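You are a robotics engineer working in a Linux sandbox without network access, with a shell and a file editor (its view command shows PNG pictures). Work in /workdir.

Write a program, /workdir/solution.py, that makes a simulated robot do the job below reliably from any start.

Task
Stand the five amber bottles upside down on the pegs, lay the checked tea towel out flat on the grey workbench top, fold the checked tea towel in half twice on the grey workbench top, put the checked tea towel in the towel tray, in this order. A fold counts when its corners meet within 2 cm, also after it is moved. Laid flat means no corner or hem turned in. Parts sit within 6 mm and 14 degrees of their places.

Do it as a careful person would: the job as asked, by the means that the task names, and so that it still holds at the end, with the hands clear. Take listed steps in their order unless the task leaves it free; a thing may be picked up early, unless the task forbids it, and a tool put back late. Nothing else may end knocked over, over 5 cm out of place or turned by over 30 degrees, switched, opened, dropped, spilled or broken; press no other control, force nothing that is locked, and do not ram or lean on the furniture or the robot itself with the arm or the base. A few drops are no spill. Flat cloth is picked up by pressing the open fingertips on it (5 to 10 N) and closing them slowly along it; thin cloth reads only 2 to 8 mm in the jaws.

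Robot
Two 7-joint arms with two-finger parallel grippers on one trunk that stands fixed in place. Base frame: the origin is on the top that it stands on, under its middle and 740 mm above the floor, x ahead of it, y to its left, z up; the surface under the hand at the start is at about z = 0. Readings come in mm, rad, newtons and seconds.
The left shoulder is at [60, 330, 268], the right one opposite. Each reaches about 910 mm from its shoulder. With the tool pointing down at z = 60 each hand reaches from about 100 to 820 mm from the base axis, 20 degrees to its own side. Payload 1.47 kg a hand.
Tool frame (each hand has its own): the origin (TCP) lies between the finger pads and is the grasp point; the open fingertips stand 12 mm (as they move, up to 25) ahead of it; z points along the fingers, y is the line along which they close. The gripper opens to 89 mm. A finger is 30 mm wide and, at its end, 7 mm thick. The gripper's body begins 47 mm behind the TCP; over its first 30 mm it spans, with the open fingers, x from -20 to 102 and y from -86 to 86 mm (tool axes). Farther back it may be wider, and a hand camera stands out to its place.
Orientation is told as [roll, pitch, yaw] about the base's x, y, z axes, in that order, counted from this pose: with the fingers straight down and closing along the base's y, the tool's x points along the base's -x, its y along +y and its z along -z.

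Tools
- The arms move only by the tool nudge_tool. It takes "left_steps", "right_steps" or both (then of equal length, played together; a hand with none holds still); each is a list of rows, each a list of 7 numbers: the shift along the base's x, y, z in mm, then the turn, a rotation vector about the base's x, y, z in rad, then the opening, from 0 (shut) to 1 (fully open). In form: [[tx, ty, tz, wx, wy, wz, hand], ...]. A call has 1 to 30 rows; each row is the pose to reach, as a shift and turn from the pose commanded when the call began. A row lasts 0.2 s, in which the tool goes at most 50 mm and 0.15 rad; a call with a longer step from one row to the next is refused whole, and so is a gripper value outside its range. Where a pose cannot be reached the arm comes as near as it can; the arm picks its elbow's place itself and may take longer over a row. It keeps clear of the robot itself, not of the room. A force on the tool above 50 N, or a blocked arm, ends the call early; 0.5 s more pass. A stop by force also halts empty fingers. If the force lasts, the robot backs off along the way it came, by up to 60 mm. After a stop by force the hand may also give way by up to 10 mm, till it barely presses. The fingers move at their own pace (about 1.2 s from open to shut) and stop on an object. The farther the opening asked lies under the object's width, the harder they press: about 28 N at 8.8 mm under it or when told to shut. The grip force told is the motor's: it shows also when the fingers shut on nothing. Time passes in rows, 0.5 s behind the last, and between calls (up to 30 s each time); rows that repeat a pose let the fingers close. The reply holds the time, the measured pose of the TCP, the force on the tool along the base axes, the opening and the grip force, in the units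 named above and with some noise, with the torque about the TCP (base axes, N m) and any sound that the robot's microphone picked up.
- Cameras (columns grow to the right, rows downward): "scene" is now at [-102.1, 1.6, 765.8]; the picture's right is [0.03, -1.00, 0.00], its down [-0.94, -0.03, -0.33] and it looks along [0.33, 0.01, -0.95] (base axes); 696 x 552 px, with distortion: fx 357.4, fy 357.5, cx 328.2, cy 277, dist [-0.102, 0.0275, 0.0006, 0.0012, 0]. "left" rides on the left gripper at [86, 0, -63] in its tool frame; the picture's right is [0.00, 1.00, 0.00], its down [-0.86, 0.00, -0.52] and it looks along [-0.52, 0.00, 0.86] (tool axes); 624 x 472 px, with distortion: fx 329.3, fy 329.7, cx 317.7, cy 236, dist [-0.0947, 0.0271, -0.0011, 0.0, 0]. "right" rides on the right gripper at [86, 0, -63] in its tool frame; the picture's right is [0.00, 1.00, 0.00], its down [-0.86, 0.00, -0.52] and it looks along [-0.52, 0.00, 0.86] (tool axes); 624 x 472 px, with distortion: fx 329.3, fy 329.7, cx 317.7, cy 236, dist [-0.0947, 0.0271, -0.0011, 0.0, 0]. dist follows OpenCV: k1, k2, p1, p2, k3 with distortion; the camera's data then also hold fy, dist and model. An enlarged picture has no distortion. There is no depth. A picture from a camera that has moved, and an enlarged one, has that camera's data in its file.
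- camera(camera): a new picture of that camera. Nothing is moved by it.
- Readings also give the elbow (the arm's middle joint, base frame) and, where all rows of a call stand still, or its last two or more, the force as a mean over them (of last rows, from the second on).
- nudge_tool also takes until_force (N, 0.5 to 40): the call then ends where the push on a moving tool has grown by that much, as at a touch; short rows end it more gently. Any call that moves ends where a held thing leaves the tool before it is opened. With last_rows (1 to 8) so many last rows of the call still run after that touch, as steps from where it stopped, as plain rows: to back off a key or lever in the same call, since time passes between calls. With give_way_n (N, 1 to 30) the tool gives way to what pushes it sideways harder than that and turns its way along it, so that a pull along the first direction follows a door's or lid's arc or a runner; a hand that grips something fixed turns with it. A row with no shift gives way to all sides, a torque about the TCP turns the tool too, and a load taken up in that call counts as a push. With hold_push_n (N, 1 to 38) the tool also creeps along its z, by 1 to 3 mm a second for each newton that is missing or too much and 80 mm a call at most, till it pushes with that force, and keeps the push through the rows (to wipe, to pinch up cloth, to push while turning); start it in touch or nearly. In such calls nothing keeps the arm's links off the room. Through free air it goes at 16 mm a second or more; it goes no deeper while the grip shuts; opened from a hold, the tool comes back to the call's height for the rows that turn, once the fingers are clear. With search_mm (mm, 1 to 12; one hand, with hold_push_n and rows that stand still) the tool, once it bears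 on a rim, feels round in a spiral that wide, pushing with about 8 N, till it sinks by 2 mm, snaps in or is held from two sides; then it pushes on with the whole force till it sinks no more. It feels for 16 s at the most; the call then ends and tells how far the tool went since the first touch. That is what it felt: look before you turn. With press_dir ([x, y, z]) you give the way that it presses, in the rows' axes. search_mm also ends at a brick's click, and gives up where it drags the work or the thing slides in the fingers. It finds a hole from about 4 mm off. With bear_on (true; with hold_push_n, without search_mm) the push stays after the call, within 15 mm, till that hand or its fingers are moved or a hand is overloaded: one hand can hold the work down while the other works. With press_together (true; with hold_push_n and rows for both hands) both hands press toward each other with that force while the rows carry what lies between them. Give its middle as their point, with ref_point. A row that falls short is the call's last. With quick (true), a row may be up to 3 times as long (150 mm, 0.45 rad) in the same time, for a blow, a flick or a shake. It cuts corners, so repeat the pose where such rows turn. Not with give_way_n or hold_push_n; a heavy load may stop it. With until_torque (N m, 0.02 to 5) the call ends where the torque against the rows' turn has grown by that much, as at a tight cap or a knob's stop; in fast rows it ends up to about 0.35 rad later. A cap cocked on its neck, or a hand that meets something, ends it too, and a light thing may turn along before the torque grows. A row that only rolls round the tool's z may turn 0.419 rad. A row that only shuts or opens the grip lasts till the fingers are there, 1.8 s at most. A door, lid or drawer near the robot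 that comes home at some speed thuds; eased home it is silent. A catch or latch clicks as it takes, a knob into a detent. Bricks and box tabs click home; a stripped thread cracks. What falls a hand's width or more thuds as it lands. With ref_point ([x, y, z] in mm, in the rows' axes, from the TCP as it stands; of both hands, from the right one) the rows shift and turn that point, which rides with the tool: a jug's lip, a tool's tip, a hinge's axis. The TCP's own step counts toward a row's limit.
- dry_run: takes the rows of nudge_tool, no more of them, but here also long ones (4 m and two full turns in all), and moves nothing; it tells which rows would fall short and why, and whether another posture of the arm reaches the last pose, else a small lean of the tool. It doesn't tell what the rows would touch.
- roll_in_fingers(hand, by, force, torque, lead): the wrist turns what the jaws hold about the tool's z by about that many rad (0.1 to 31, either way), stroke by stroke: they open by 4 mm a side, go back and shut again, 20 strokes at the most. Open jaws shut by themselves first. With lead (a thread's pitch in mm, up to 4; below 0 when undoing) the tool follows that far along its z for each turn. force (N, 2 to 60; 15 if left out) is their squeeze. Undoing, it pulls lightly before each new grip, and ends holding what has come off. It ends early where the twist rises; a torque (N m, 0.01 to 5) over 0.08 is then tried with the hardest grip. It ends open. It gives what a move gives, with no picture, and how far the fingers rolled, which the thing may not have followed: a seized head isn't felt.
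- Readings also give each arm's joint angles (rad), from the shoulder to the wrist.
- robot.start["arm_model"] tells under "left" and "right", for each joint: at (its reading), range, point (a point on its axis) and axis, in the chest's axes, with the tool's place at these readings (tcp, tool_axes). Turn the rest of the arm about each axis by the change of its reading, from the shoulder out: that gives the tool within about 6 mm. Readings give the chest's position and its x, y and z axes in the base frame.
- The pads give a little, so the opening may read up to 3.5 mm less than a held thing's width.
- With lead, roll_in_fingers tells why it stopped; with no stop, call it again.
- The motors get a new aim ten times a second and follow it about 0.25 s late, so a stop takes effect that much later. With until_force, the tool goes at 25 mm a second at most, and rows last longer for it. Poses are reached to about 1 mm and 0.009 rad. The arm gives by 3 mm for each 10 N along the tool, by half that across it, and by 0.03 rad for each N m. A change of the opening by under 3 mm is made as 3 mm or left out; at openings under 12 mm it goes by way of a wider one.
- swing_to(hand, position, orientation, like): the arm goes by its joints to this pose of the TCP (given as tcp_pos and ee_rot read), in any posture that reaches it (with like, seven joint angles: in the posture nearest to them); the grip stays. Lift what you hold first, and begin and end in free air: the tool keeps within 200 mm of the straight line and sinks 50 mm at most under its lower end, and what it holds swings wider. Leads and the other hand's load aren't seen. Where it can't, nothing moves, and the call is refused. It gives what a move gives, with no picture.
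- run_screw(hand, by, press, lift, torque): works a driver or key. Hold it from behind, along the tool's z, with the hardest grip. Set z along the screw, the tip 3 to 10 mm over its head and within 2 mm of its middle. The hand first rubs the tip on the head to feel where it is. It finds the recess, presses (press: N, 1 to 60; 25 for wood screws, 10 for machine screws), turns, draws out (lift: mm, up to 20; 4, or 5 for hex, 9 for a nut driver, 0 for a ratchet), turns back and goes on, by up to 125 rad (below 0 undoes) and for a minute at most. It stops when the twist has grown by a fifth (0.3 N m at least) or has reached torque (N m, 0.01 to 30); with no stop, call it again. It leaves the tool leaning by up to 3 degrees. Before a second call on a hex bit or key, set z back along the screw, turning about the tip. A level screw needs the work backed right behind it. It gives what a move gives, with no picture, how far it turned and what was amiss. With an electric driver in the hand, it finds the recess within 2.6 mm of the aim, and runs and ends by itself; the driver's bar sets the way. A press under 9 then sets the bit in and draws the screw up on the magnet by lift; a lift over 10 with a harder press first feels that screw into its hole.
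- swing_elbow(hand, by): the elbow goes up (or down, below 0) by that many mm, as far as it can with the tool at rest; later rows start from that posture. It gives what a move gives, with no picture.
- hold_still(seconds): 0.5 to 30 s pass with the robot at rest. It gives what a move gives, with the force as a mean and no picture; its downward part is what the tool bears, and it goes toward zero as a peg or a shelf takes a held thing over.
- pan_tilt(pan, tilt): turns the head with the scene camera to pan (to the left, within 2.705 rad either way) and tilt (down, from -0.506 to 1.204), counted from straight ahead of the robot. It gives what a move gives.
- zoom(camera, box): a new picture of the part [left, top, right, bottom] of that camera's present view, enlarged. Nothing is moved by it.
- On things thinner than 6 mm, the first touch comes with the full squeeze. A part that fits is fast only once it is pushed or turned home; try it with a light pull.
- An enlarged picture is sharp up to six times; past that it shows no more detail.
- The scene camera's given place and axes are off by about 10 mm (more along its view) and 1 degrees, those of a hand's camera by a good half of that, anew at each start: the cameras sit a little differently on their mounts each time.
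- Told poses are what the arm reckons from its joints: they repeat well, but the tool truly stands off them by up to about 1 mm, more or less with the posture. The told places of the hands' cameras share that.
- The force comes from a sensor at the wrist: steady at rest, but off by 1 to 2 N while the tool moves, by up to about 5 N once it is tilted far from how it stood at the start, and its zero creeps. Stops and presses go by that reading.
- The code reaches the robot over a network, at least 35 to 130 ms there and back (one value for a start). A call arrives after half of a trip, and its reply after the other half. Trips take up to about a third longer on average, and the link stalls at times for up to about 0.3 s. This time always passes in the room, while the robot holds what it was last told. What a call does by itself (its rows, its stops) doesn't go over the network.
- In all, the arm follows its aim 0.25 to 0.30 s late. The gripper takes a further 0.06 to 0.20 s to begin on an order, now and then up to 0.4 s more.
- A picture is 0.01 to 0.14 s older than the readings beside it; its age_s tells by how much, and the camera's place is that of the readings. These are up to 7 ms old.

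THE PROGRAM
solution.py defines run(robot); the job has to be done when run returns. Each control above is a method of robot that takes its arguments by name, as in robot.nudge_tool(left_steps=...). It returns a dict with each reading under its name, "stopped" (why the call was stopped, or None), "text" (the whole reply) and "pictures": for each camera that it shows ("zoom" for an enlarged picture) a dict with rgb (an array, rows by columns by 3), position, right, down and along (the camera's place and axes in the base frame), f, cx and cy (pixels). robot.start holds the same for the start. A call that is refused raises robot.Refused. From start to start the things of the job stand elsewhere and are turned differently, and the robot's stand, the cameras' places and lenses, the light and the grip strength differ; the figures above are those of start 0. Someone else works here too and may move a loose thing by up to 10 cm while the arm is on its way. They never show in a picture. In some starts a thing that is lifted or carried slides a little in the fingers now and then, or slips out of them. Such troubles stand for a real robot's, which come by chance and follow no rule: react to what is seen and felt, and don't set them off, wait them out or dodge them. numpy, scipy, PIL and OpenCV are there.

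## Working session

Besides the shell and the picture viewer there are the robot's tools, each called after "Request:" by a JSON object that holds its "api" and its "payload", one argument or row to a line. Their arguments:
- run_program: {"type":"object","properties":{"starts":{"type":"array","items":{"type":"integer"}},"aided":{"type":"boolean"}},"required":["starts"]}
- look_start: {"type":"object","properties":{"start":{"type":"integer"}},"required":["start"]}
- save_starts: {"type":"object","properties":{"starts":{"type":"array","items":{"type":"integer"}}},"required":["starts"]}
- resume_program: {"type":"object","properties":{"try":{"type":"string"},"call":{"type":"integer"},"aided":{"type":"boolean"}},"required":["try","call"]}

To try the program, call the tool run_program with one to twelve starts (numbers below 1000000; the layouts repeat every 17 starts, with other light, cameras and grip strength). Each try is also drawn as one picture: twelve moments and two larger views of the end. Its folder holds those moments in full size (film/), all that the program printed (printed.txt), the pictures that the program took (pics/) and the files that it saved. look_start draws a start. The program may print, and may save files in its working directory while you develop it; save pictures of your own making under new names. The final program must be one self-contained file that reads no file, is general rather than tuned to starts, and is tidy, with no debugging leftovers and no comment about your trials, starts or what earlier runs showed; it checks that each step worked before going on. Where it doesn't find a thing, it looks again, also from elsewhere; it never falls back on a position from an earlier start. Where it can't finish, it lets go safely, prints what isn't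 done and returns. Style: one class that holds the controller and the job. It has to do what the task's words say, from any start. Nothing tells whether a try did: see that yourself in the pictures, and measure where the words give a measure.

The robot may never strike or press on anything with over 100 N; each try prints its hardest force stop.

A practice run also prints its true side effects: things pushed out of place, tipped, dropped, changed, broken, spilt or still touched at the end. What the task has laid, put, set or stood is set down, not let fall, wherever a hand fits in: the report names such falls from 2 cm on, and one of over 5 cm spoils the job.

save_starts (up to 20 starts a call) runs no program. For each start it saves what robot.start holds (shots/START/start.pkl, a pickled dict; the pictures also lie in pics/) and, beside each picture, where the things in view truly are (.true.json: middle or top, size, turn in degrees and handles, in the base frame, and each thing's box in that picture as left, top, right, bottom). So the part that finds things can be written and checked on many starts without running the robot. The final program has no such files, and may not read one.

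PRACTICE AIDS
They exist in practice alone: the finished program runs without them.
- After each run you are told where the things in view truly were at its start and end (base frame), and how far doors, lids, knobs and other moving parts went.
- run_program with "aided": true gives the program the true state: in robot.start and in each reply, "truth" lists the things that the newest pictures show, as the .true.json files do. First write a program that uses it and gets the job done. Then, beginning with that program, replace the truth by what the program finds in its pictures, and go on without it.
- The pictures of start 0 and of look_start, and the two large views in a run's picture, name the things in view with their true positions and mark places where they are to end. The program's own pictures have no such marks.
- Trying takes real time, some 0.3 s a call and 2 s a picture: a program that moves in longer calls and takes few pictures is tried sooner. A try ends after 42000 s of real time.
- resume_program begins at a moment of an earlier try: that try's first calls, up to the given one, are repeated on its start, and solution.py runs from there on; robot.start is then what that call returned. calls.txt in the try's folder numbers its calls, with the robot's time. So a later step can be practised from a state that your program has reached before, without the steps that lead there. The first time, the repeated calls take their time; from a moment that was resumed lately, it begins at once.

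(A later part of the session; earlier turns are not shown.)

```bash
cd /workdir && cat src/b_cloth.py src/c_ctl.py
```

```text
# ---------------------------------------------------------------- the bench seen from above

def plan_view(view, z=0.0):
    """The picture laid on the level z, one pixel to the mm: columns along x and rows along y from PLAN_ORIGIN."""
    x, y = np.meshgrid(*[start + np.arange(size) for start, size in zip(PLAN_ORIGIN, PLAN_SIZE)])
    pixels = project(view, np.dstack([x, y, np.full(x.shape, z)]))
    return cv2.remap(view["rgb"], pixels.astype(np.float32), None, cv2.INTER_LINEAR)


def bench_edge(plan, grey):
    """The x at which the grey top ends and the warmer floor begins."""
    red, yellow, _ = tints(plan, grey, 1.5)
    warmth = np.clip(red + yellow, -0.1, 0.25)[plan[:, 400:570].min((1, 2)) > 20, 400:570]
    return 399.6 + np.median(ndimage.gaussian_filter(warmth, (6, 2), order=(0, 1)), 0).argmax()


def towel_view(plan, grey, edge):
    """The towel's outline, the distance to it and the redness of its pattern, or None where it isn't in view."""
    red, yellow, light = tints(plan, grey, 1.2)
    stripes = morph((red > 0.14) & (red - yellow > 0.15) & (light > -1.2) & ((red < 0.3) | (light > -0.75)), cv2.MORPH_OPEN, 1)
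    groups = blobs(morph(stripes, cv2.MORPH_CLOSE, 8), 600)
    if not groups:
        return None
    core = np.zeros(red.shape, bool)
    core[tuple(groups[0].astype(int).T[::-1])] = True
    away, on_top = signed_distance(core), np.arange(PLAN_SIZE[0]) < edge - 2
    bare = (away > 40) & (away < 150) & on_top & (np.abs(red) < 0.04) & (np.abs(light) < 0.5)
    if bare.sum() > 2000:
        red, yellow, light = tints(plan, plan[bare].mean(0), 1.5)
    cloth = (red > np.maximum(0.025, 0.45 * cv2.dilate(red, disc(3)))) & (yellow < 0.5 * red + np.where(on_top, 0.045, 0.008))
    cloth = morph(morph(cloth & (away < 46) & (light > -1.3), cv2.MORPH_OPEN, 1), cv2.MORPH_CLOSE, 4)
    cloth = morph(ndimage.binary_fill_holes(cloth), cv2.MORPH_OPEN, 3)
    cloth = ndimage.binary_propagation(core & cloth, mask=cloth)
    contours = cv2.findContours(cloth.astype(np.uint8), cv2.RETR_EXTERNAL, cv2.CHAIN_APPROX_NONE)[0]
    if not contours:
        return None
    outline = ndimage.gaussian_filter1d(max(contours, key=cv2.contourArea)[:, 0] + PLAN_ORIGIN, 1.0, axis=0, mode="wrap")
    run = np.cumsum(norm(outline - np.roll(outline, 1, 0)))
    outline = np.transpose([np.interp(np.arange(run[0], run[-1]), run, column) for column in outline.T])
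    return dict(outline=outline, distance=signed_distance(cloth), red=red)


def crossing(first, second):
    """Where two lines (point, direction) meet."""
    return first[0] + first[1] * np.linalg.lstsq(np.c_[first[1], -second[1]], second[0] - first[0], rcond=None)[0][0]


def fit_line(points):
    line = cv2.fitLine(points.astype(np.float32), cv2.DIST_WELSCH, 3.0, 0.01, 0.01).ravel().astype(float)
    return line[2:], line[:2] * np.sign(line[:2] @ (points[-1] - points[0]) + 1e-9)


def outline_corners(towel):
    """The outline's corners as (doubt, tip, inward direction); a true corner of the cloth has little doubt.

    It is square and sharp, the stripes run along its edges, and they don't cross at its very tip."""
    outline, red = towel["outline"], towel["red"]
    before, after = [unit(np.roll(outline, shift, 0) - outline) for shift in (18, -18)]
    sharp = np.sum(before * after, 1)
    slope = np.dot(np.dstack(np.gradient(np.clip(red, 0, 0.25))), [1j, 1]) * (towel["distance"] < -4)
    corners = []
    for i in np.flatnonzero((sharp == ndimage.maximum_filter1d(sharp, 31, mode="wrap")) & (sharp > -0.62)):
        arms = [fit_line(np.take(outline, i + way * np.arange(4, 22), 0, mode="wrap")) for way in (1, -1)]
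        inward = unit(arms[0][1] + arms[1][1])
        if sample(towel["distance"], (outline[[i]] + 8 * inward - PLAN_ORIGIN))[0] > 0:
            continue
        blunt = min(norm(crossing(*arms) - outline[i]), 9)
        tip = outline[i] - min(blunt, 3) * inward
        column, row = np.maximum(tip + 24 * inward - PLAN_ORIGIN - 24, 0).astype(int)
        patch = slope[row:row + 48, column:column + 48]
        askew = abs(wrap(np.angle(np.sum(np.abs(patch) ** 2 * np.exp(4j * np.angle(patch)))) - 4 * heading(inward) - PI)) / 4
        crossed = sample(red, tip + np.outer([5, 8, 11], inward) - PLAN_ORIGIN).max() > 0.4
        corners.append((abs(arms[0][1] @ arms[1][1]) / 0.35 + max(0, blunt - 2.5) / 2 + askew / 0.25 + 2 * crossed, tip, heading(inward)))
    return sorted(corners, key=lambda corner: corner[0])


def flap_tips(towel, holder):
    """The corners (doubt, tip, inward direction) that lie free at the end of a short side from a held one."""
    tips = []
    for doubt, tip, inward in outline_corners(towel):
        bearing, length = wrap(heading(holder - tip) - inward), norm(holder - tip)
        beside = tip + np.outer(np.arange(25, 80, 5), toward(inward - np.sign(bearing) * (PI / 4 + 0.25)))
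        crowded = np.mean(sample(towel["distance"], beside - PLAN_ORIGIN) < 0)
        if tip[0] < holder[0] - 70 and 160 < length < 305:
            tips.append((doubt + 3 * crowded + max(0, 225 - length) / 30 + max(0, abs(abs(bearing) - PI / 4) - 0.25) / 0.15, tip, inward))
    return tips


def fit_sheet(towel):
    """The corners (near right, far right, far left, near left) where the straight sides of a spread or folded towel
    meet, and how far each lies outside the cloth."""
    outline = towel["outline"]
    angle = wrap(4 * np.radians(cv2.minAreaRect(outline.astype(np.float32))[2])) / 4
    tips = np.array([outline[(outline @ toward(angle + (2 * i - 3) * PI / 4)).argmax()] for i in range(4)])
    hull = cv2.convexHull(outline.astype(np.float32))
    outline = outline[[cv2.pointPolygonTest(hull, tuple(point), True) < 6 for point in outline.tolist()]]
    sides = []
    for start, end in zip(tips, np.roll(tips, -1, 0)):
        along = (outline - start) @ unit(end - start)
        near = (segment_distance(outline, start, end) < 30) & (along > 12) & (along < norm(end - start) - 12)
        sides.append(fit_line(outline[near]) if near.sum() > 10 else (start, unit(end - start)))
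    corners = np.array([crossing(sides[i - 1], sides[i]) for i in range(4)])
    return corners, sample(towel["distance"], corners - PLAN_ORIGIN)


def side_lengths(corners):
    """Of the right, far, left and near side."""
    return norm(np.roll(corners, -1, 0) - corners)


def rim(towel, y, way):
    """The x of the towel's far (way 1) or near (way -1) edge at about this y."""
    outline = towel["outline"]
    rows = [outline[np.abs(outline[:, 1] - row) < 2, 0] for row in y + np.arange(-12, 13, 4)]
    ends = [way * (way * row).max() for row in rows if len(row)]
    return np.median(ends) if ends else way * (way * outline[:, 0]).max()


def tray_rim(tray):
    """Points round the tray (x, y, angle of its long side), and the outward direction at each."""
    axes = np.array([toward(tray[2]), toward(tray[2] + PI / 2)])
    outward = np.repeat([[1, 0], [0, 1], [-1, 0], [0, -1]], 12, 0)
    points = (outward + outward[:, ::-1] * np.tile(np.linspace(-0.88, 0.88, 12), 4)[:, None]) * TRAY_SIZE / 2
    return tray[:2] + points @ axes, outward @ axes


def fit_tray(view, grey, start=None):
    """The place and angle of the blue-green tray, or None."""
    red, yellow, light = tints(view["rgb"], grey)
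    teal = (red < np.minimum(-0.15, 0.5 * cv2.erode(red, disc(2)))) & (yellow > -0.25) & (yellow < 0.2) & (light > -1.6)
    spots = blobs(morph(teal, cv2.MORPH_OPEN, 2), 1500)
    if not spots:
        return None
    distance = signed_distance(morph(teal, cv2.MORPH_CLOSE, 2))

    def errors(tray):
        points, outward = tray_rim(tray)
        facing = np.sum(outward * (view["place"][:2] - points), 1) > 0
        points = np.c_[points, np.where(facing, 2, TRAY_HEIGHT - 1)]
        return sample(distance, project(view, points)) * ((points - view["place"]) @ view["axes"][:, 2]) / view["focus"][0]
    middle = on_plane(view, spots[0], 10)[:, :2].mean(0) if start is None else start[:2]
    guesses = [np.r_[middle + (x, y), angle] for x in range(-96, 97, 12) for y in range(-96, 97, 12) for angle in np.arange(-0.7, 0.71, 0.1)]
    tray = robust_fit(errors, min(guesses, key=lambda guess: np.minimum(np.abs(errors(guess)), 12).sum()), [1, 1, 0.01], (4, 1.5))
    found = (np.abs(errors(tray)) < 3).reshape(4, 12).sum(1)
    return tray if min(found[::2].max(), found[1::2].max()) >= 5 and found.sum() >= 17 else None


class Job:
    """The controller and the job."""

    def __init__(self, robot):
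        self.robot = robot
        self.troubles = (RuntimeError, ValueError, cv2.error, robot.Refused)
        self.now = robot.start
        self.width = {hand: min(OPEN, self.now[hand + "_gripper_width"]) for hand in HANDS}
        self.camera_error = {camera: np.zeros(6) for camera in (*HANDS, "scene")}
        chest = np.array(self.now["chest position"], float)
        self.arms = {hand: dict(at=np.array(m["at"]), range=np.array(m["range"]), point=m["point"] + chest,
                                axis=unit(m["axis"]), tcp=m["tcp"] + chest,
                                tool_axes=Rotation.from_matrix(np.array(m["tool_axes"]).T).as_matrix())
                     for hand, m in ((hand, robot.start["arm_model"][hand]) for hand in HANDS)}
        self.head = self.grey = self.edge = None
        self.rack, self.filled = None, []
        self.bottles, self.spots, self.grasp = [], [], None
        self.tray, self.tray_shift = None, np.zeros(3)
        self.lane, self.right_bound = 0.0, None
        self.stance, self.sides, self.hems_out = WIDE, None, False
        self.patience = 14

    # ------------------------------------------------------------ controller

    def call(self, name, **arguments):
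        reply = getattr(self.robot, name)(**arguments)
        if "left_tcp_pos" in reply:
            self.now = reply
        return reply

    def pose(self, hand):
        return (np.array(self.now[hand + "_tcp_pos"], float),
                Rotation.from_euler("xyz", self.now[hand + "_ee_rot"]).as_matrix() @ DOWN)

    def place(self, hand):
        return self.pose(hand)[0]

    def fingertips(self, hand):
        place, axes = self.pose(hand)
        return place + finger_lead(self.gap(hand)) * axes[:, 2]

    def joints(self, hand):
        return np.array(self.now[hand + "_joint angles"], float)

    def gap(self, hand):
        return self.now[hand + "_gripper_width"]

    def rows(self, options=None, **rows):
        """Plays rows of (shift, turn, opening in mm); tells whether they ran to their end."""
        steps = {hand + "_steps": [[*map(float, row[:6]), float(np.clip(row[6] / OPEN, 0, 1))] for row in table]
                 for hand, table in rows.items()}
        stopped = self.call("nudge_tool", **steps, **(options or {}))["stopped"]
        for hand, table in rows.items():
            self.width[hand] = table[-1][6]
        return not stopped

    def trace(self, step, ways):
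        """Cuts ways of (place, axes, opening) into rows; None keeps a value. The wrist never turns through its stop."""
        last, traced = {}, {hand: [] for hand in ways}
        for hand in ways:
            place, axes = self.pose(hand)
            yaw, lean = yaw_and_lean(axes)
            joints = self.joints(hand)
            near = heading(place[:2] - BASE[hand]) + PI + SIDE[hand] * (joints[6] + joints[4] * np.cos(joints[5]))
            last[hand] = np.r_[place, lean, near + wrap(yaw - near), self.width[hand]]
        for poses in zip(*ways.values()):
            goal = {hand: last[hand].copy() for hand in ways}
            for target, (hand, (place, axes, width)) in zip(goal.values(), zip(ways, poses)):
                if place is not None:
                    target[:3] = place
                if axes is not None:
                    yaw, target[3:5] = yaw_and_lean(axes)
                    near = heading(target[:2] - BASE[hand]) + PI
                    target[5] = near + wrap(yaw - near)
                if width is not None:
                    target[6] = last[hand][6] = width
            change = [goal[hand] - last[hand] for hand in ways]
            count = int(max(max(norm(c[:3]) / step, (norm(c[3:5]) + abs(c[5]) * min(1, norm(c[3:5]))) / 0.14,
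                                norm(c[3:6]) / 0.135) for c in change)) + 1
            for hand in ways:
                traced[hand] += [(s[:3], tool_axes(s[5], s[3:5]), s[6]) for s in np.linspace(last[hand], goal[hand], count + 1)[1:]]
            last = goal
        return traced

    def free_rows(self, hand, poses):
        """How many of these poses the arm can follow before its elbow drifts too far back."""
        joints = self.joints(hand)
        for count, (place, axes, _) in enumerate(poses):
            joints = arm_follow(self.arms[hand], joints, place, axes)[0]
            if elbow_room(self.arms[hand], joints) < 0:
                return count
        return len(poses)

    def keeps_apart(self, ways):
        """Whether the arms stay clear of each other along these poses."""
        joints, widths = {hand: self.joints(hand) for hand in HANDS}, {hand: self.gap(hand) for hand in HANDS}
        least = min(0.0, arms_gap(self.arms, joints, widths)) - 3
        for poses in zip(*ways.values()):
            for hand, (place, axes, width) in zip(ways, poses):
                joints[hand], widths[hand] = arm_follow(self.arms[hand], joints[hand], place, axes)[0], width
            if arms_gap(self.arms, joints, widths) < least:
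                self.log("too close")  # DEV
                return False
        return True

    def attempt(self, step=45, rest=0, options=None, **ways):
        """Moves the hands along their ways together; tells whether they got there."""
        left = {hand: poses + poses[-1:] * rest for hand, poses in self.trace(step, ways).items()}
        origin = {hand: self.pose(hand) for hand in ways}
        while any(left.values()):
            for hand in ways:
                if self.free_rows(hand, left[hand][:4]) < len(left[hand][:4]):
                    self.swing(hand, origin[hand])
            count = min(self.free_rows(hand, left[hand][:30]) for hand in ways)
            if count == 0 or not self.keeps_apart({hand: poses[:count] for hand, poses in left.items()}):
                return False
            rows = {hand: [[*(place - origin[hand][0]), *turn_vector(axes @ origin[hand][1].T), width]
                           for place, axes, width in poses[:count]] for hand, poses in left.items()}
            origin = {hand: poses[count - 1][:2] for hand, poses in left.items()}
            left = {hand: poses[count:] for hand, poses in left.items()}
            if not self.rows(options, **rows) or any(norm(self.place(hand) - origin[hand][0]) > 15 for hand in ways):
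                return False
        return True

    def go(self, step=45, rest=0, **ways):
        if not self.attempt(step, rest, **ways):
            raise RuntimeError(self.now["stopped"] or "a pose was out of reach")

    def raised(self, hand, by, width=None):
        return self.place(hand) + by * UP, None, width

    def grip(self, hand, width):
        self.rows(**{hand: [[0, 0, 0, 0, 0, 0, width]]})

    def over(self, hand, place, yaw, width=None, tuck=0.0):
        """A pose with the fingers as upright as the arm allows there."""
        place = np.array(place, float)
        out = place[:2] - BASE[hand]
        twist = np.clip((SIDE[hand] * (yaw - heading(out)) + 0.4) % (2 * PI) - 0.4, 0.55, 2 * PI - 0.55)
        near = np.interp(norm(out) + np.interp(place[2], [80, 180], [40, 0]), [110, 150, 200, 250, 300], [0.85, 0.72, 0.5, 0.25, 0])
        far = max(0.0, norm(out) - np.interp(place[2], [30, 200, 300, 400, 480, 560], [680, 650, 610, 530, 460, 350])) / 260
        return place, tool_axes(heading(out) + SIDE[hand] * twist, far * unit(out) - [near + tuck, 0]), width

    def ascend(self, hands, height):
        """Lifts these hands straight to at least this height, leaning as the arms need it there."""
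        ways = {}
        for hand in hands:
            place, axes = self.pose(hand)
            if place[2] < height - 10:
                ways[hand] = [self.raised(hand, min(40, height - place[2])), self.over(hand, [*place[:2], height], yaw_and_lean(axes)[0])]
        return not ways or self.attempt(40, **ways)

    def swing(self, hand, pose):
        """Goes to a pose by the joints, into the posture that the arm usually has there."""
        place, axes = pose[:2]
        like = self.posture(hand, place, axes)[0]
        goal = dict(hand=hand, position=place.tolist(), like=like.tolist(), orientation=Rotation.from_matrix(axes @ DOWN).as_euler("xyz").tolist())
        try:
            self.call("swing_to", **goal)
        except self.robot.Refused:
            if not self.contorted(hand):
                raise
            self.straighten(hand)
            self.call("swing_to", **goal)

    def attempt_swing(self, hand, pose):
        try:
            self.swing(hand, pose)
        except self.robot.Refused:
            return False
        return True

    def contorted(self, hand):
        return abs(self.joints(hand)[4]) > 1.2 or self.joints(hand)[5] < 0.2

    def straighten(self, hand):
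        """Holds the hand out high with its wrist straight, from where the wrist can bend either way."""
        self.log("straighten")  # DEV
        out = self.over(hand, [*(BASE[hand] + [470, 0]), 330], PI)
        self.attempt(**{hand: [self.raised(hand, max(0, 300 - self.place(hand)[2])), out]})
        self.raise_elbow(hand)
        self.attempt(**{hand: [(out[0] + [90, 0, 0], tool_axes(PI, np.array([1.0, 0.0])), None)]})

    def raise_elbow(self, *hands):
        """Brings an elbow that has drifted aside back over the arm, with the tool at rest."""
        for hand in hands:
            if abs(self.joints(hand)[2]) > 0.45:
                self.call("swing_elbow", hand=hand, by=200)

    def posture(self, hand, place, axes):
        """The arm's usual joint angles at this pose, and how far they miss it."""
        return arm_follow(self.arms[hand], usual_posture(hand, place, axes), place, axes)

    def reach_margin(self, hand, place, axes):
        """Roughly how many mm the arm has to spare at this pose, also toward the other arm."""
        joints, miss = self.posture(hand, place, axes)
        gap = arms_gap(self.arms, {hand: joints, OTHER[hand]: self.joints(OTHER[hand])}, {**self.width, hand: 60})
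        return min(arm_margin(self.arms[hand], joints), gap - 20) - 10 * max(0.0, miss - 1)

    # ------------------------------------------------------------ cameras

    def view(self, camera, picture):
        tcp, mount = (np.zeros(3), np.eye(3)) if camera == "scene" else self.pose(camera)
        return corrected(dict(rgb=picture["rgb"], place=np.array(picture["position"], float), tcp=tcp, mount=mount,
                              axes=np.array([picture["right"], picture["down"], picture["along"]], float).T,
                              focus=np.array([picture["f"], picture.get("fy", picture["f"])], float),
                              centre=np.array([picture["cx"], picture["cy"]], float),
                              dist=np.array(picture.get("dist", [0] * 5), float)), self.camera_error[camera])

    def look(self, camera):
        return self.view(camera, self.call("camera", camera=camera)["pictures"][camera])

    def zoom(self, points):
        """An enlarged view from the head that takes in these points."""
        pixels = project(self.head, points)
        box = [*np.maximum(pixels.min(0), 0), *np.minimum(pixels.max(0), np.array(self.head["rgb"].shape[1::-1]) - 1)]
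        return self.view("scene", self.call("zoom", camera="scene", box=[int(value) for value in box])["pictures"]["zoom"])

    def look_from(self, hand, place, yaw):
        self.go(rest=1, **{hand: [self.over(hand, place, yaw)]})
        return self.look(hand)

    def finger_errors(self, views):
        """How far the open fingers' outline lies off in these views, as a function of the camera's error."""
        distance = signed_distance(dark_mask(np.maximum.reduce([view["rgb"] for view in views])))
        view = views[-1]
        points = view["tcp"] + finger_outline() @ view["mount"].T

        def errors(error):
            if error.ndim > 1:
                return sample(distance, project(view, points - error[:, None] @ view["mount"].T))
            return np.r_[sample(distance, project(corrected(view, error), points)), error[:3] / 8, error[3:] / 0.004]
        return errors

    def calibrate(self, hand, views):
        """Finds where the hand's camera really sits from its own fingers; returns the views corrected."""
        errors = self.finger_errors(views)
        shifts = np.mgrid[(slice(-18, 19, 1.5),) * 3].reshape(3, -1).T
        shift = shifts[np.minimum(np.abs(errors(shifts)), 8).sum(1).argmin()]
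        error = robust_fit(errors, np.r_[shift, 0, 0, 0], CAMERA_STEPS)
        self.camera_error[hand] += error
        return [corrected(view, error) for view in views]

    def calibrate_head(self):
        """Finds where the head's camera really sits from the fingertips, shown to it at several places."""
        for hand in HANDS:
            self.swing(hand, self.over(hand, [470, SIDE[hand] * 340, 300], PI))
        self.head = self.look("scene")
        sights = []
        for x, y, z, tuck in ((470, 340, 200, 0.5), (250, 135, 160, 0.5), (480, 135, 160, 0.55), (590, 135, 50, 0.2)):
            self.go(rest=2, **{hand: [self.over(hand, [x, SIDE[hand] * y, z], PI, OPEN, tuck)] for hand in HANDS})
            for hand in HANDS:
                place, axes = self.pose(hand)
                view = self.zoom(place + [[-60, -90, 0], [60, 90, 0], [-60, 90, 0], [60, -90, 0]])
                points = place + fingertip_outline((view["place"] - place) @ axes) @ axes.T
                distance = signed_distance(dark_mask(view["rgb"])) * norm(place - view["place"]) / view["focus"][0]
                sights.append((view, points, distance))
        self.go(**{hand: [self.raised(hand, 170)] for hand in HANDS})

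        def errors(x):
            return np.concatenate([sample(distance, project(corrected(view, x[:6]), points)) - x[6] for view, points, distance in sights]
                                  + [x / [15, 15, 15, 0.03, 0.03, 0.03, 0.3]])
        shifts = np.mgrid[-36:37:3.0, -36:37:3.0, -20:21:10.0].reshape(3, -1).T
        costs = sum(np.minimum(np.abs(sample(distance, project(view, points - shifts[:, None]))), 7).sum(1) for view, points, distance in sights)
        x = robust_fit(errors, np.r_[shifts[costs.argmin()], 0, 0, 0, 0], CAMERA_STEPS + [0.3], (4, 1.5, 0.6))
        self.log("head", x[:3], 1000 * x[3:6], x[6], np.percentile(np.abs(errors(x)), [50, 80]))  # DEV
        self.camera_error["scene"] += x[:6]
        self.head = corrected(self.head, x[:6])
        return np.median(np.abs(errors(x))) < 1.0
```

```bash
cd /workdir && cat src/e_bench.py; cat dev/sub.py dev/ev.sh dev/p.sh; cat src/y_oracle.py
```

```text
    # ------------------------------------------------------------ the bench and the tray

    def park(self, hands=HANDS):
        """Takes the hands out of the head's view of the lane."""
        for hand in sorted(hands, key=lambda hand: -SIDE[hand] * (self.place(hand)[1] - self.lane)):
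            pose = self.over(hand, [470, self.lane + SIDE[hand] * 290, 320], PI - SIDE[hand] * 1.2)
            self.ascend([hand], 205)
            if norm(self.place(hand) - pose[0]) > 10:
                self.swing(hand, pose)

    def find_tray(self):
        """Updates the tray's place and angle; tells whether it was seen."""
        rough = fit_tray(self.look("scene"), self.grey) if self.tray is None else self.tray
        if rough is None:
            return False
        view = self.zoom([[*(rough[:2] + 260 * np.array([x, y])), 0] for x in (-1, 1) for y in (-1, 1)])
        tray = fit_tray(view, self.grey, rough)
        self.log("tray", None if tray is None else tray * [1, 1, 57.3])  # DEV
        if tray is not None:
            self.tray = tray
        return tray is not None

    def move_tray(self, goal):
        """Slides the tray by its far wall to this place and angle."""
        def at_wall(tray, z, width=None):
            return np.r_[tray[:2] + (TRAY_SIZE[0] / 2 - 2) * toward(tray[2]), z], tool_axes(tray[2] + SIDE[hand] * PI / 2), width

        hand, before = "left", self.tray
        for _ in range(3):
            self.swing(hand, self.over(hand, at_wall(self.tray, 220)[0], SIDE[hand] * PI / 2))
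            self.go(rest=1, **{hand: [at_wall(self.tray, 62, 32)]})
            if self.attempt(6, options=dict(until_force=6), **{hand: [at_wall(self.tray, 36)]}):
                self.grip(hand, 0)
                if self.holds(hand):
                    self.attempt(6, 1, dict(until_force=15), **{hand: [at_wall(goal, 36)]})
                self.grip(hand, 26)
            self.park()
            if self.find_tray() and norm((self.tray - goal) * [1, 1, 150]) < 12:
                break
        self.tray_shift += self.tray - before

    def widen_lane(self):
        """Slides the tray aside where the lane is too narrow to turn the towel in; tells whether it had to."""
        narrow = self.find_tray() and self.left_bound() < self.right_bound + LANE_WIDTH - 10
        if narrow:
            self.move_tray(np.array([self.tray[0], max(self.tray[1], self.right_bound + LANE_WIDTH + TRAY_SIZE[1] / 2), 0.0]))
        return narrow

    def return_tray(self, least):
        """Slides the tray back by as much as it was moved, but keeps its right wall beyond this y."""
        if self.find_tray():
            goal = self.tray - self.tray_shift
            if tray_rim(goal)[0][:, 1].min() < least:
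                goal[1:] = max(goal[1], least + TRAY_SIZE[1] / 2), 0.0
            if norm((self.tray - goal) * [1, 1, 90]) > 30:
                self.move_tray(goal)

    def left_bound(self):
        return tray_rim(self.tray)[0][:, 1].min()

    def survey_bench(self):
        """Finds the far edge, the tray and a free lane for the towel."""
        for shift in (0, 120, -240):
            self.lane += shift
            self.park()
            self.head = self.look("scene")
            self.grey = usual_grey(plan_view(self.head)[300:1100, 280:500])
            if self.find_tray():
                break
        else:
            raise RuntimeError("the tray was not found")
        view = self.zoom([[x, self.tray[1] + y, 0] for x in (60, 600) for y in (-650, -100)])
        self.edge = bench_edge(plan_view(view), self.grey)
        things = [pixels + PLAN_ORIGIN for pixels in blobs(morph(wood_mask(plan_view(view, BOARD_HEIGHT), self.grey), cv2.MORPH_OPEN, 2), 1500)]
        things = np.vstack(things + [rack_block(self.rack)[:, :2]])
        self.right_bound = things[(things[:, 0] < self.edge - 4) & (things[:, 1] < self.tray[1]), 1].max(initial=BASE["right"][1] + BASE_RADIUS)
        least = self.right_bound + TOWEL_WIDTH / 2 + 25
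        while clearance(np.array([335, least - 145, 25]), tool_axes(-PI / 2), 46, self.rack, self.standing(), False) < 6:
            least += 3
        self.lane = min(least, BASE["left"][1] - BASE_RADIUS - TOWEL_WIDTH / 2 + 3)
        self.log("bench", self.edge, self.right_bound, self.lane)  # DEV

    # ------------------------------------------------------------ finding the towel

    def look_alikes(self):
        """Points round each white or reddish thing that may border on the towel in the head's view."""
        ring = np.c_[toward(np.arange(0, 6.3, 0.3)).T, np.zeros(21)]
        ball = np.vstack([np.roll(ring, shift, 1) for shift in range(3)])
        things = [np.vstack([rack_block(self.rack)] + [foot + 20 * ring for foot, _ in self.standing()])]
        for hand in HANDS:
            places, ways = arm_pose(self.arms[hand], self.joints(hand))[2:]
            upper_arm = [places[1] + share * (places[2] - places[1]) - aside * ways[1] for share, aside in ((0, 62), (0.25, 50), (0.5, 0))]
            things += [np.vstack([np.r_[BASE[hand], z] + BASE_RADIUS * ring for z in (8, places[1, 2])]),
                       np.vstack([place + 66 * ball for place in upper_arm])]
        return things

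    def see_towel(self, middle=None, reach=235, z=1.0):
        """The towel as the head sees it round this y, by default in the lane; None where it isn't there."""
        middle = self.lane if middle is None else middle
        view = self.zoom([[x, middle + y, 0] for x in (40, 590) for y in (-reach, reach)])
        plan = plan_view(view, z)
        for points in self.look_alikes():
            shade = on_plane(view, project(view, points), z)[:, :2] - PLAN_ORIGIN
            cv2.fillConvexPoly(plan, cv2.convexHull(shade.astype(np.int32)), (0, 0, 0))
        towel = towel_view(plan, self.grey, self.edge)
        self.note(towel)  # DEV
        return towel

    def watch_towel(self, reach=235):
        towel = self.see_towel(reach=reach)
        if towel is None:
            raise RuntimeError("the towel is out of sight")
        return towel

    def find_towel(self, middle=None, z=1.0):
        """Looks for the towel with the hands out of the way: where it should be, then over the whole bench."""
        self.park()
        middle = self.lane if middle is None else middle
        towel = self.see_towel(middle, z=z)
        if towel and np.abs(towel["outline"][:, 1] - middle).max() < 228:
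            return towel
        for shift in (0, 250, -250):
            for hand in HANDS[:2 * bool(shift)]:
                self.swing(hand, self.over(hand, [430, SIDE[hand] * 330 + shift, 380], PI))
            towel = self.see_towel(50, 650, z)
            if towel:
                return self.see_towel(towel["outline"][:, 1].mean(), 300, z) or towel
        raise RuntimeError("the towel was not found")

    def outside_tray(self, points):
        """How far each point lies outside the tray."""
        return (np.abs((points - self.tray[:2]) @ np.c_[toward(self.tray[2]), toward(self.tray[2] + PI / 2)]) - TRAY_SIZE / 2).max(1)

    def room_to_pinch(self, place, yaw, width):
        """The least gap between a pinching hand and the rack, the bottles, the tray's walls and the bench's edge."""
        tips = place + np.array([side * (width / 2 + 4) * toward(yaw + PI / 2) + along * toward(yaw) for side in (1, -1) for along in (-12, 12)])
        outside = self.outside_tray(tips) + 2
        return min(clearance(np.r_[place, finger_lead(width)], tool_axes(yaw), width, self.rack, self.standing(), False),
                   max(outside.min(), -outside.max()) - 6, self.edge - place[0] - 10)

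    def pinch_choices(self, hand, tip, inward, depth, width, swivels, twist=1.1):
        """Ways (cost, place, yaw, opening) to pinch so deep inside a tip, closing along inward turned by a swivel."""
        place = tip + depth * toward(inward)
        choices = []
        for swivel in swivels:
            for yaw in (inward + swivel + PI / 2, inward + swivel - PI / 2):
                room = min(self.room_to_pinch(place, yaw, width), self.reach_margin(hand, np.r_[place, 25], tool_axes(yaw)) + 12,
                           self.reach_margin(hand, *self.over(hand, [*place, 160], yaw)[:2]) + 12)
                if room > 4:
                    choices.append((abs(swivel - swivels[0]) + 0.3 * abs(wrap(yaw - SIDE[hand] * twist)), place, yaw, width))
        return choices

    def loose_corner(self, hand, tried):
        """A pinch at the likeliest corner of the lying towel, else in its middle."""
        towel = self.find_towel()
        middle = np.array(np.unravel_index(towel["distance"].argmin(), towel["distance"].shape))[::-1] + PLAN_ORIGIN
        return [(doubt + cost + norm(tip - BASE[hand]) / 200, *grasp) for doubt, tip, inward in outline_corners(towel) + [(6, middle, 0.0)]
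                for cost, *grasp in self.pinch_choices(hand, tip, inward, 38, 70, (0, 0.5, -0.5, 0.9, -0.9))]

    def trailing_corner(self, hand, tried):
        """A pinch at the end of the towel that the other hand has dragged last."""
        towel, holder = self.see_towel(), self.place(OTHER[hand])[:2]
        lying = [point for point in towel["outline"] if point[0] < self.edge - 50 and point[1] > self.right_bound - 40] if towel else []
        if len(lying) < 30 or norm(lying - holder).max() < 185:
            return []
        tip = lying[norm(lying - holder).argmax()]
        inward = unit(towel["outline"][norm(towel["outline"] - tip) < 50].mean(0) - tip) + unit(holder - tip)
        return self.pinch_choices(hand, tip, heading(inward), *((38, 70) if tried else (26, 54)), (0, 0.4, -0.4), 3.9)

    def flap_corner(self, hand, tried):
        """A pinch at the corner that shares a short side with the one in the other hand."""
        towel = self.see_towel(reach=260)
        return [(doubt + cost, *grasp) for doubt, tip, inward in (flap_tips(towel, self.fingertips(OTHER[hand])[:2]) if towel else []) if doubt < 4.5
                for cost, *grasp in self.pinch_choices(hand, tip, inward, *((42, 54) if tried else (37, 46)), (PI / 2, PI / 4, 3 * PI / 4))]
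def sub(f, *pairs):
    s=open('/workdir/src/'+f).read()
    for a,b in zip(pairs[::2],pairs[1::2]):
        if isinstance(a,tuple):
            i=s.index(a[0]); j=s.index(a[1],i) if a[1] else len(s); s=s[:i]+b+s[j:]
        else:
            assert s.count(a)==1,(f,a,s.count(a)); s=s.replace(a,b)
    open('/workdir/src/'+f,'w').write(s)
#!/bin/bash
# ev.sh run k : events only
grep "^   \(pinch\|diagonal\|short\|TROUBLE\|STATE\|straighten\|aim\|bench\|SPREAD\|lay\|try\)" /workdir/runs/$1_start$2/log.txt | sed 's/^   //; s/pinch \(.\)[a-z]* .*/p\1/; s/TROUBLE /!/; s/diagonal /D/; s/short /S/; s/STATE /=/; s/\.[0-9]*$//' | cut -c1-${3:-28} | tr '\n' ' '; echo
#!/bin/bash
# p.sh run k from to [cols]
awk -v a=$3 -v b=$4 '/^#/{n=substr($1,2)+0} n>=a&&n<=b' /workdir/runs/$1_start$2/log.txt | sed 's/ q\[[^]]*\]//g; s/the commanded pose.*far along as[^[]* \([lr]\[\)/\1/; s/the force on the tool changed by as much as was asked;/FORCE/; s/ r[0-9]* / /; s/\([0-9]\)\.\([0-9][0-9]\)[0-9]*/\1.\2/g' | cut -c1-${5:-200}


# ======== truth logging for development
YC = [15, -65, 74, 60, 92, 55, 60, 63, -47, 55, 28, -31, 55, 70, -37, 112, 52]
def thing(job, name, key='centre'):
    for t in getattr(job, 'truth', []):
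        if name in t['name'] and key in t: return t
def _note(self, towel):
    t = thing(self, 'checked')
    if t: c = np.array(t['own_corners']); self.log('T', c.astype(int).tolist(), t.get('lies_open'), 'spread %.1f' % norm(c[:, None] - c[None]).max())
def _peek(self, tag):
    if not self.robot.start.get('truth'): return
    self.tag = tag; self.look('scene')
    t = thing(self, 'checked')
    if t: self.log('P', tag, np.array(t['own_corners']).astype(int).tolist(), *[v for h in HANDS for v in ((self.place(h) + 25 * self.pose(h)[1][:, 2]).round().astype(int).tolist(), self.gap(h))])
Job.note, Job.peek = _note, _peek
```

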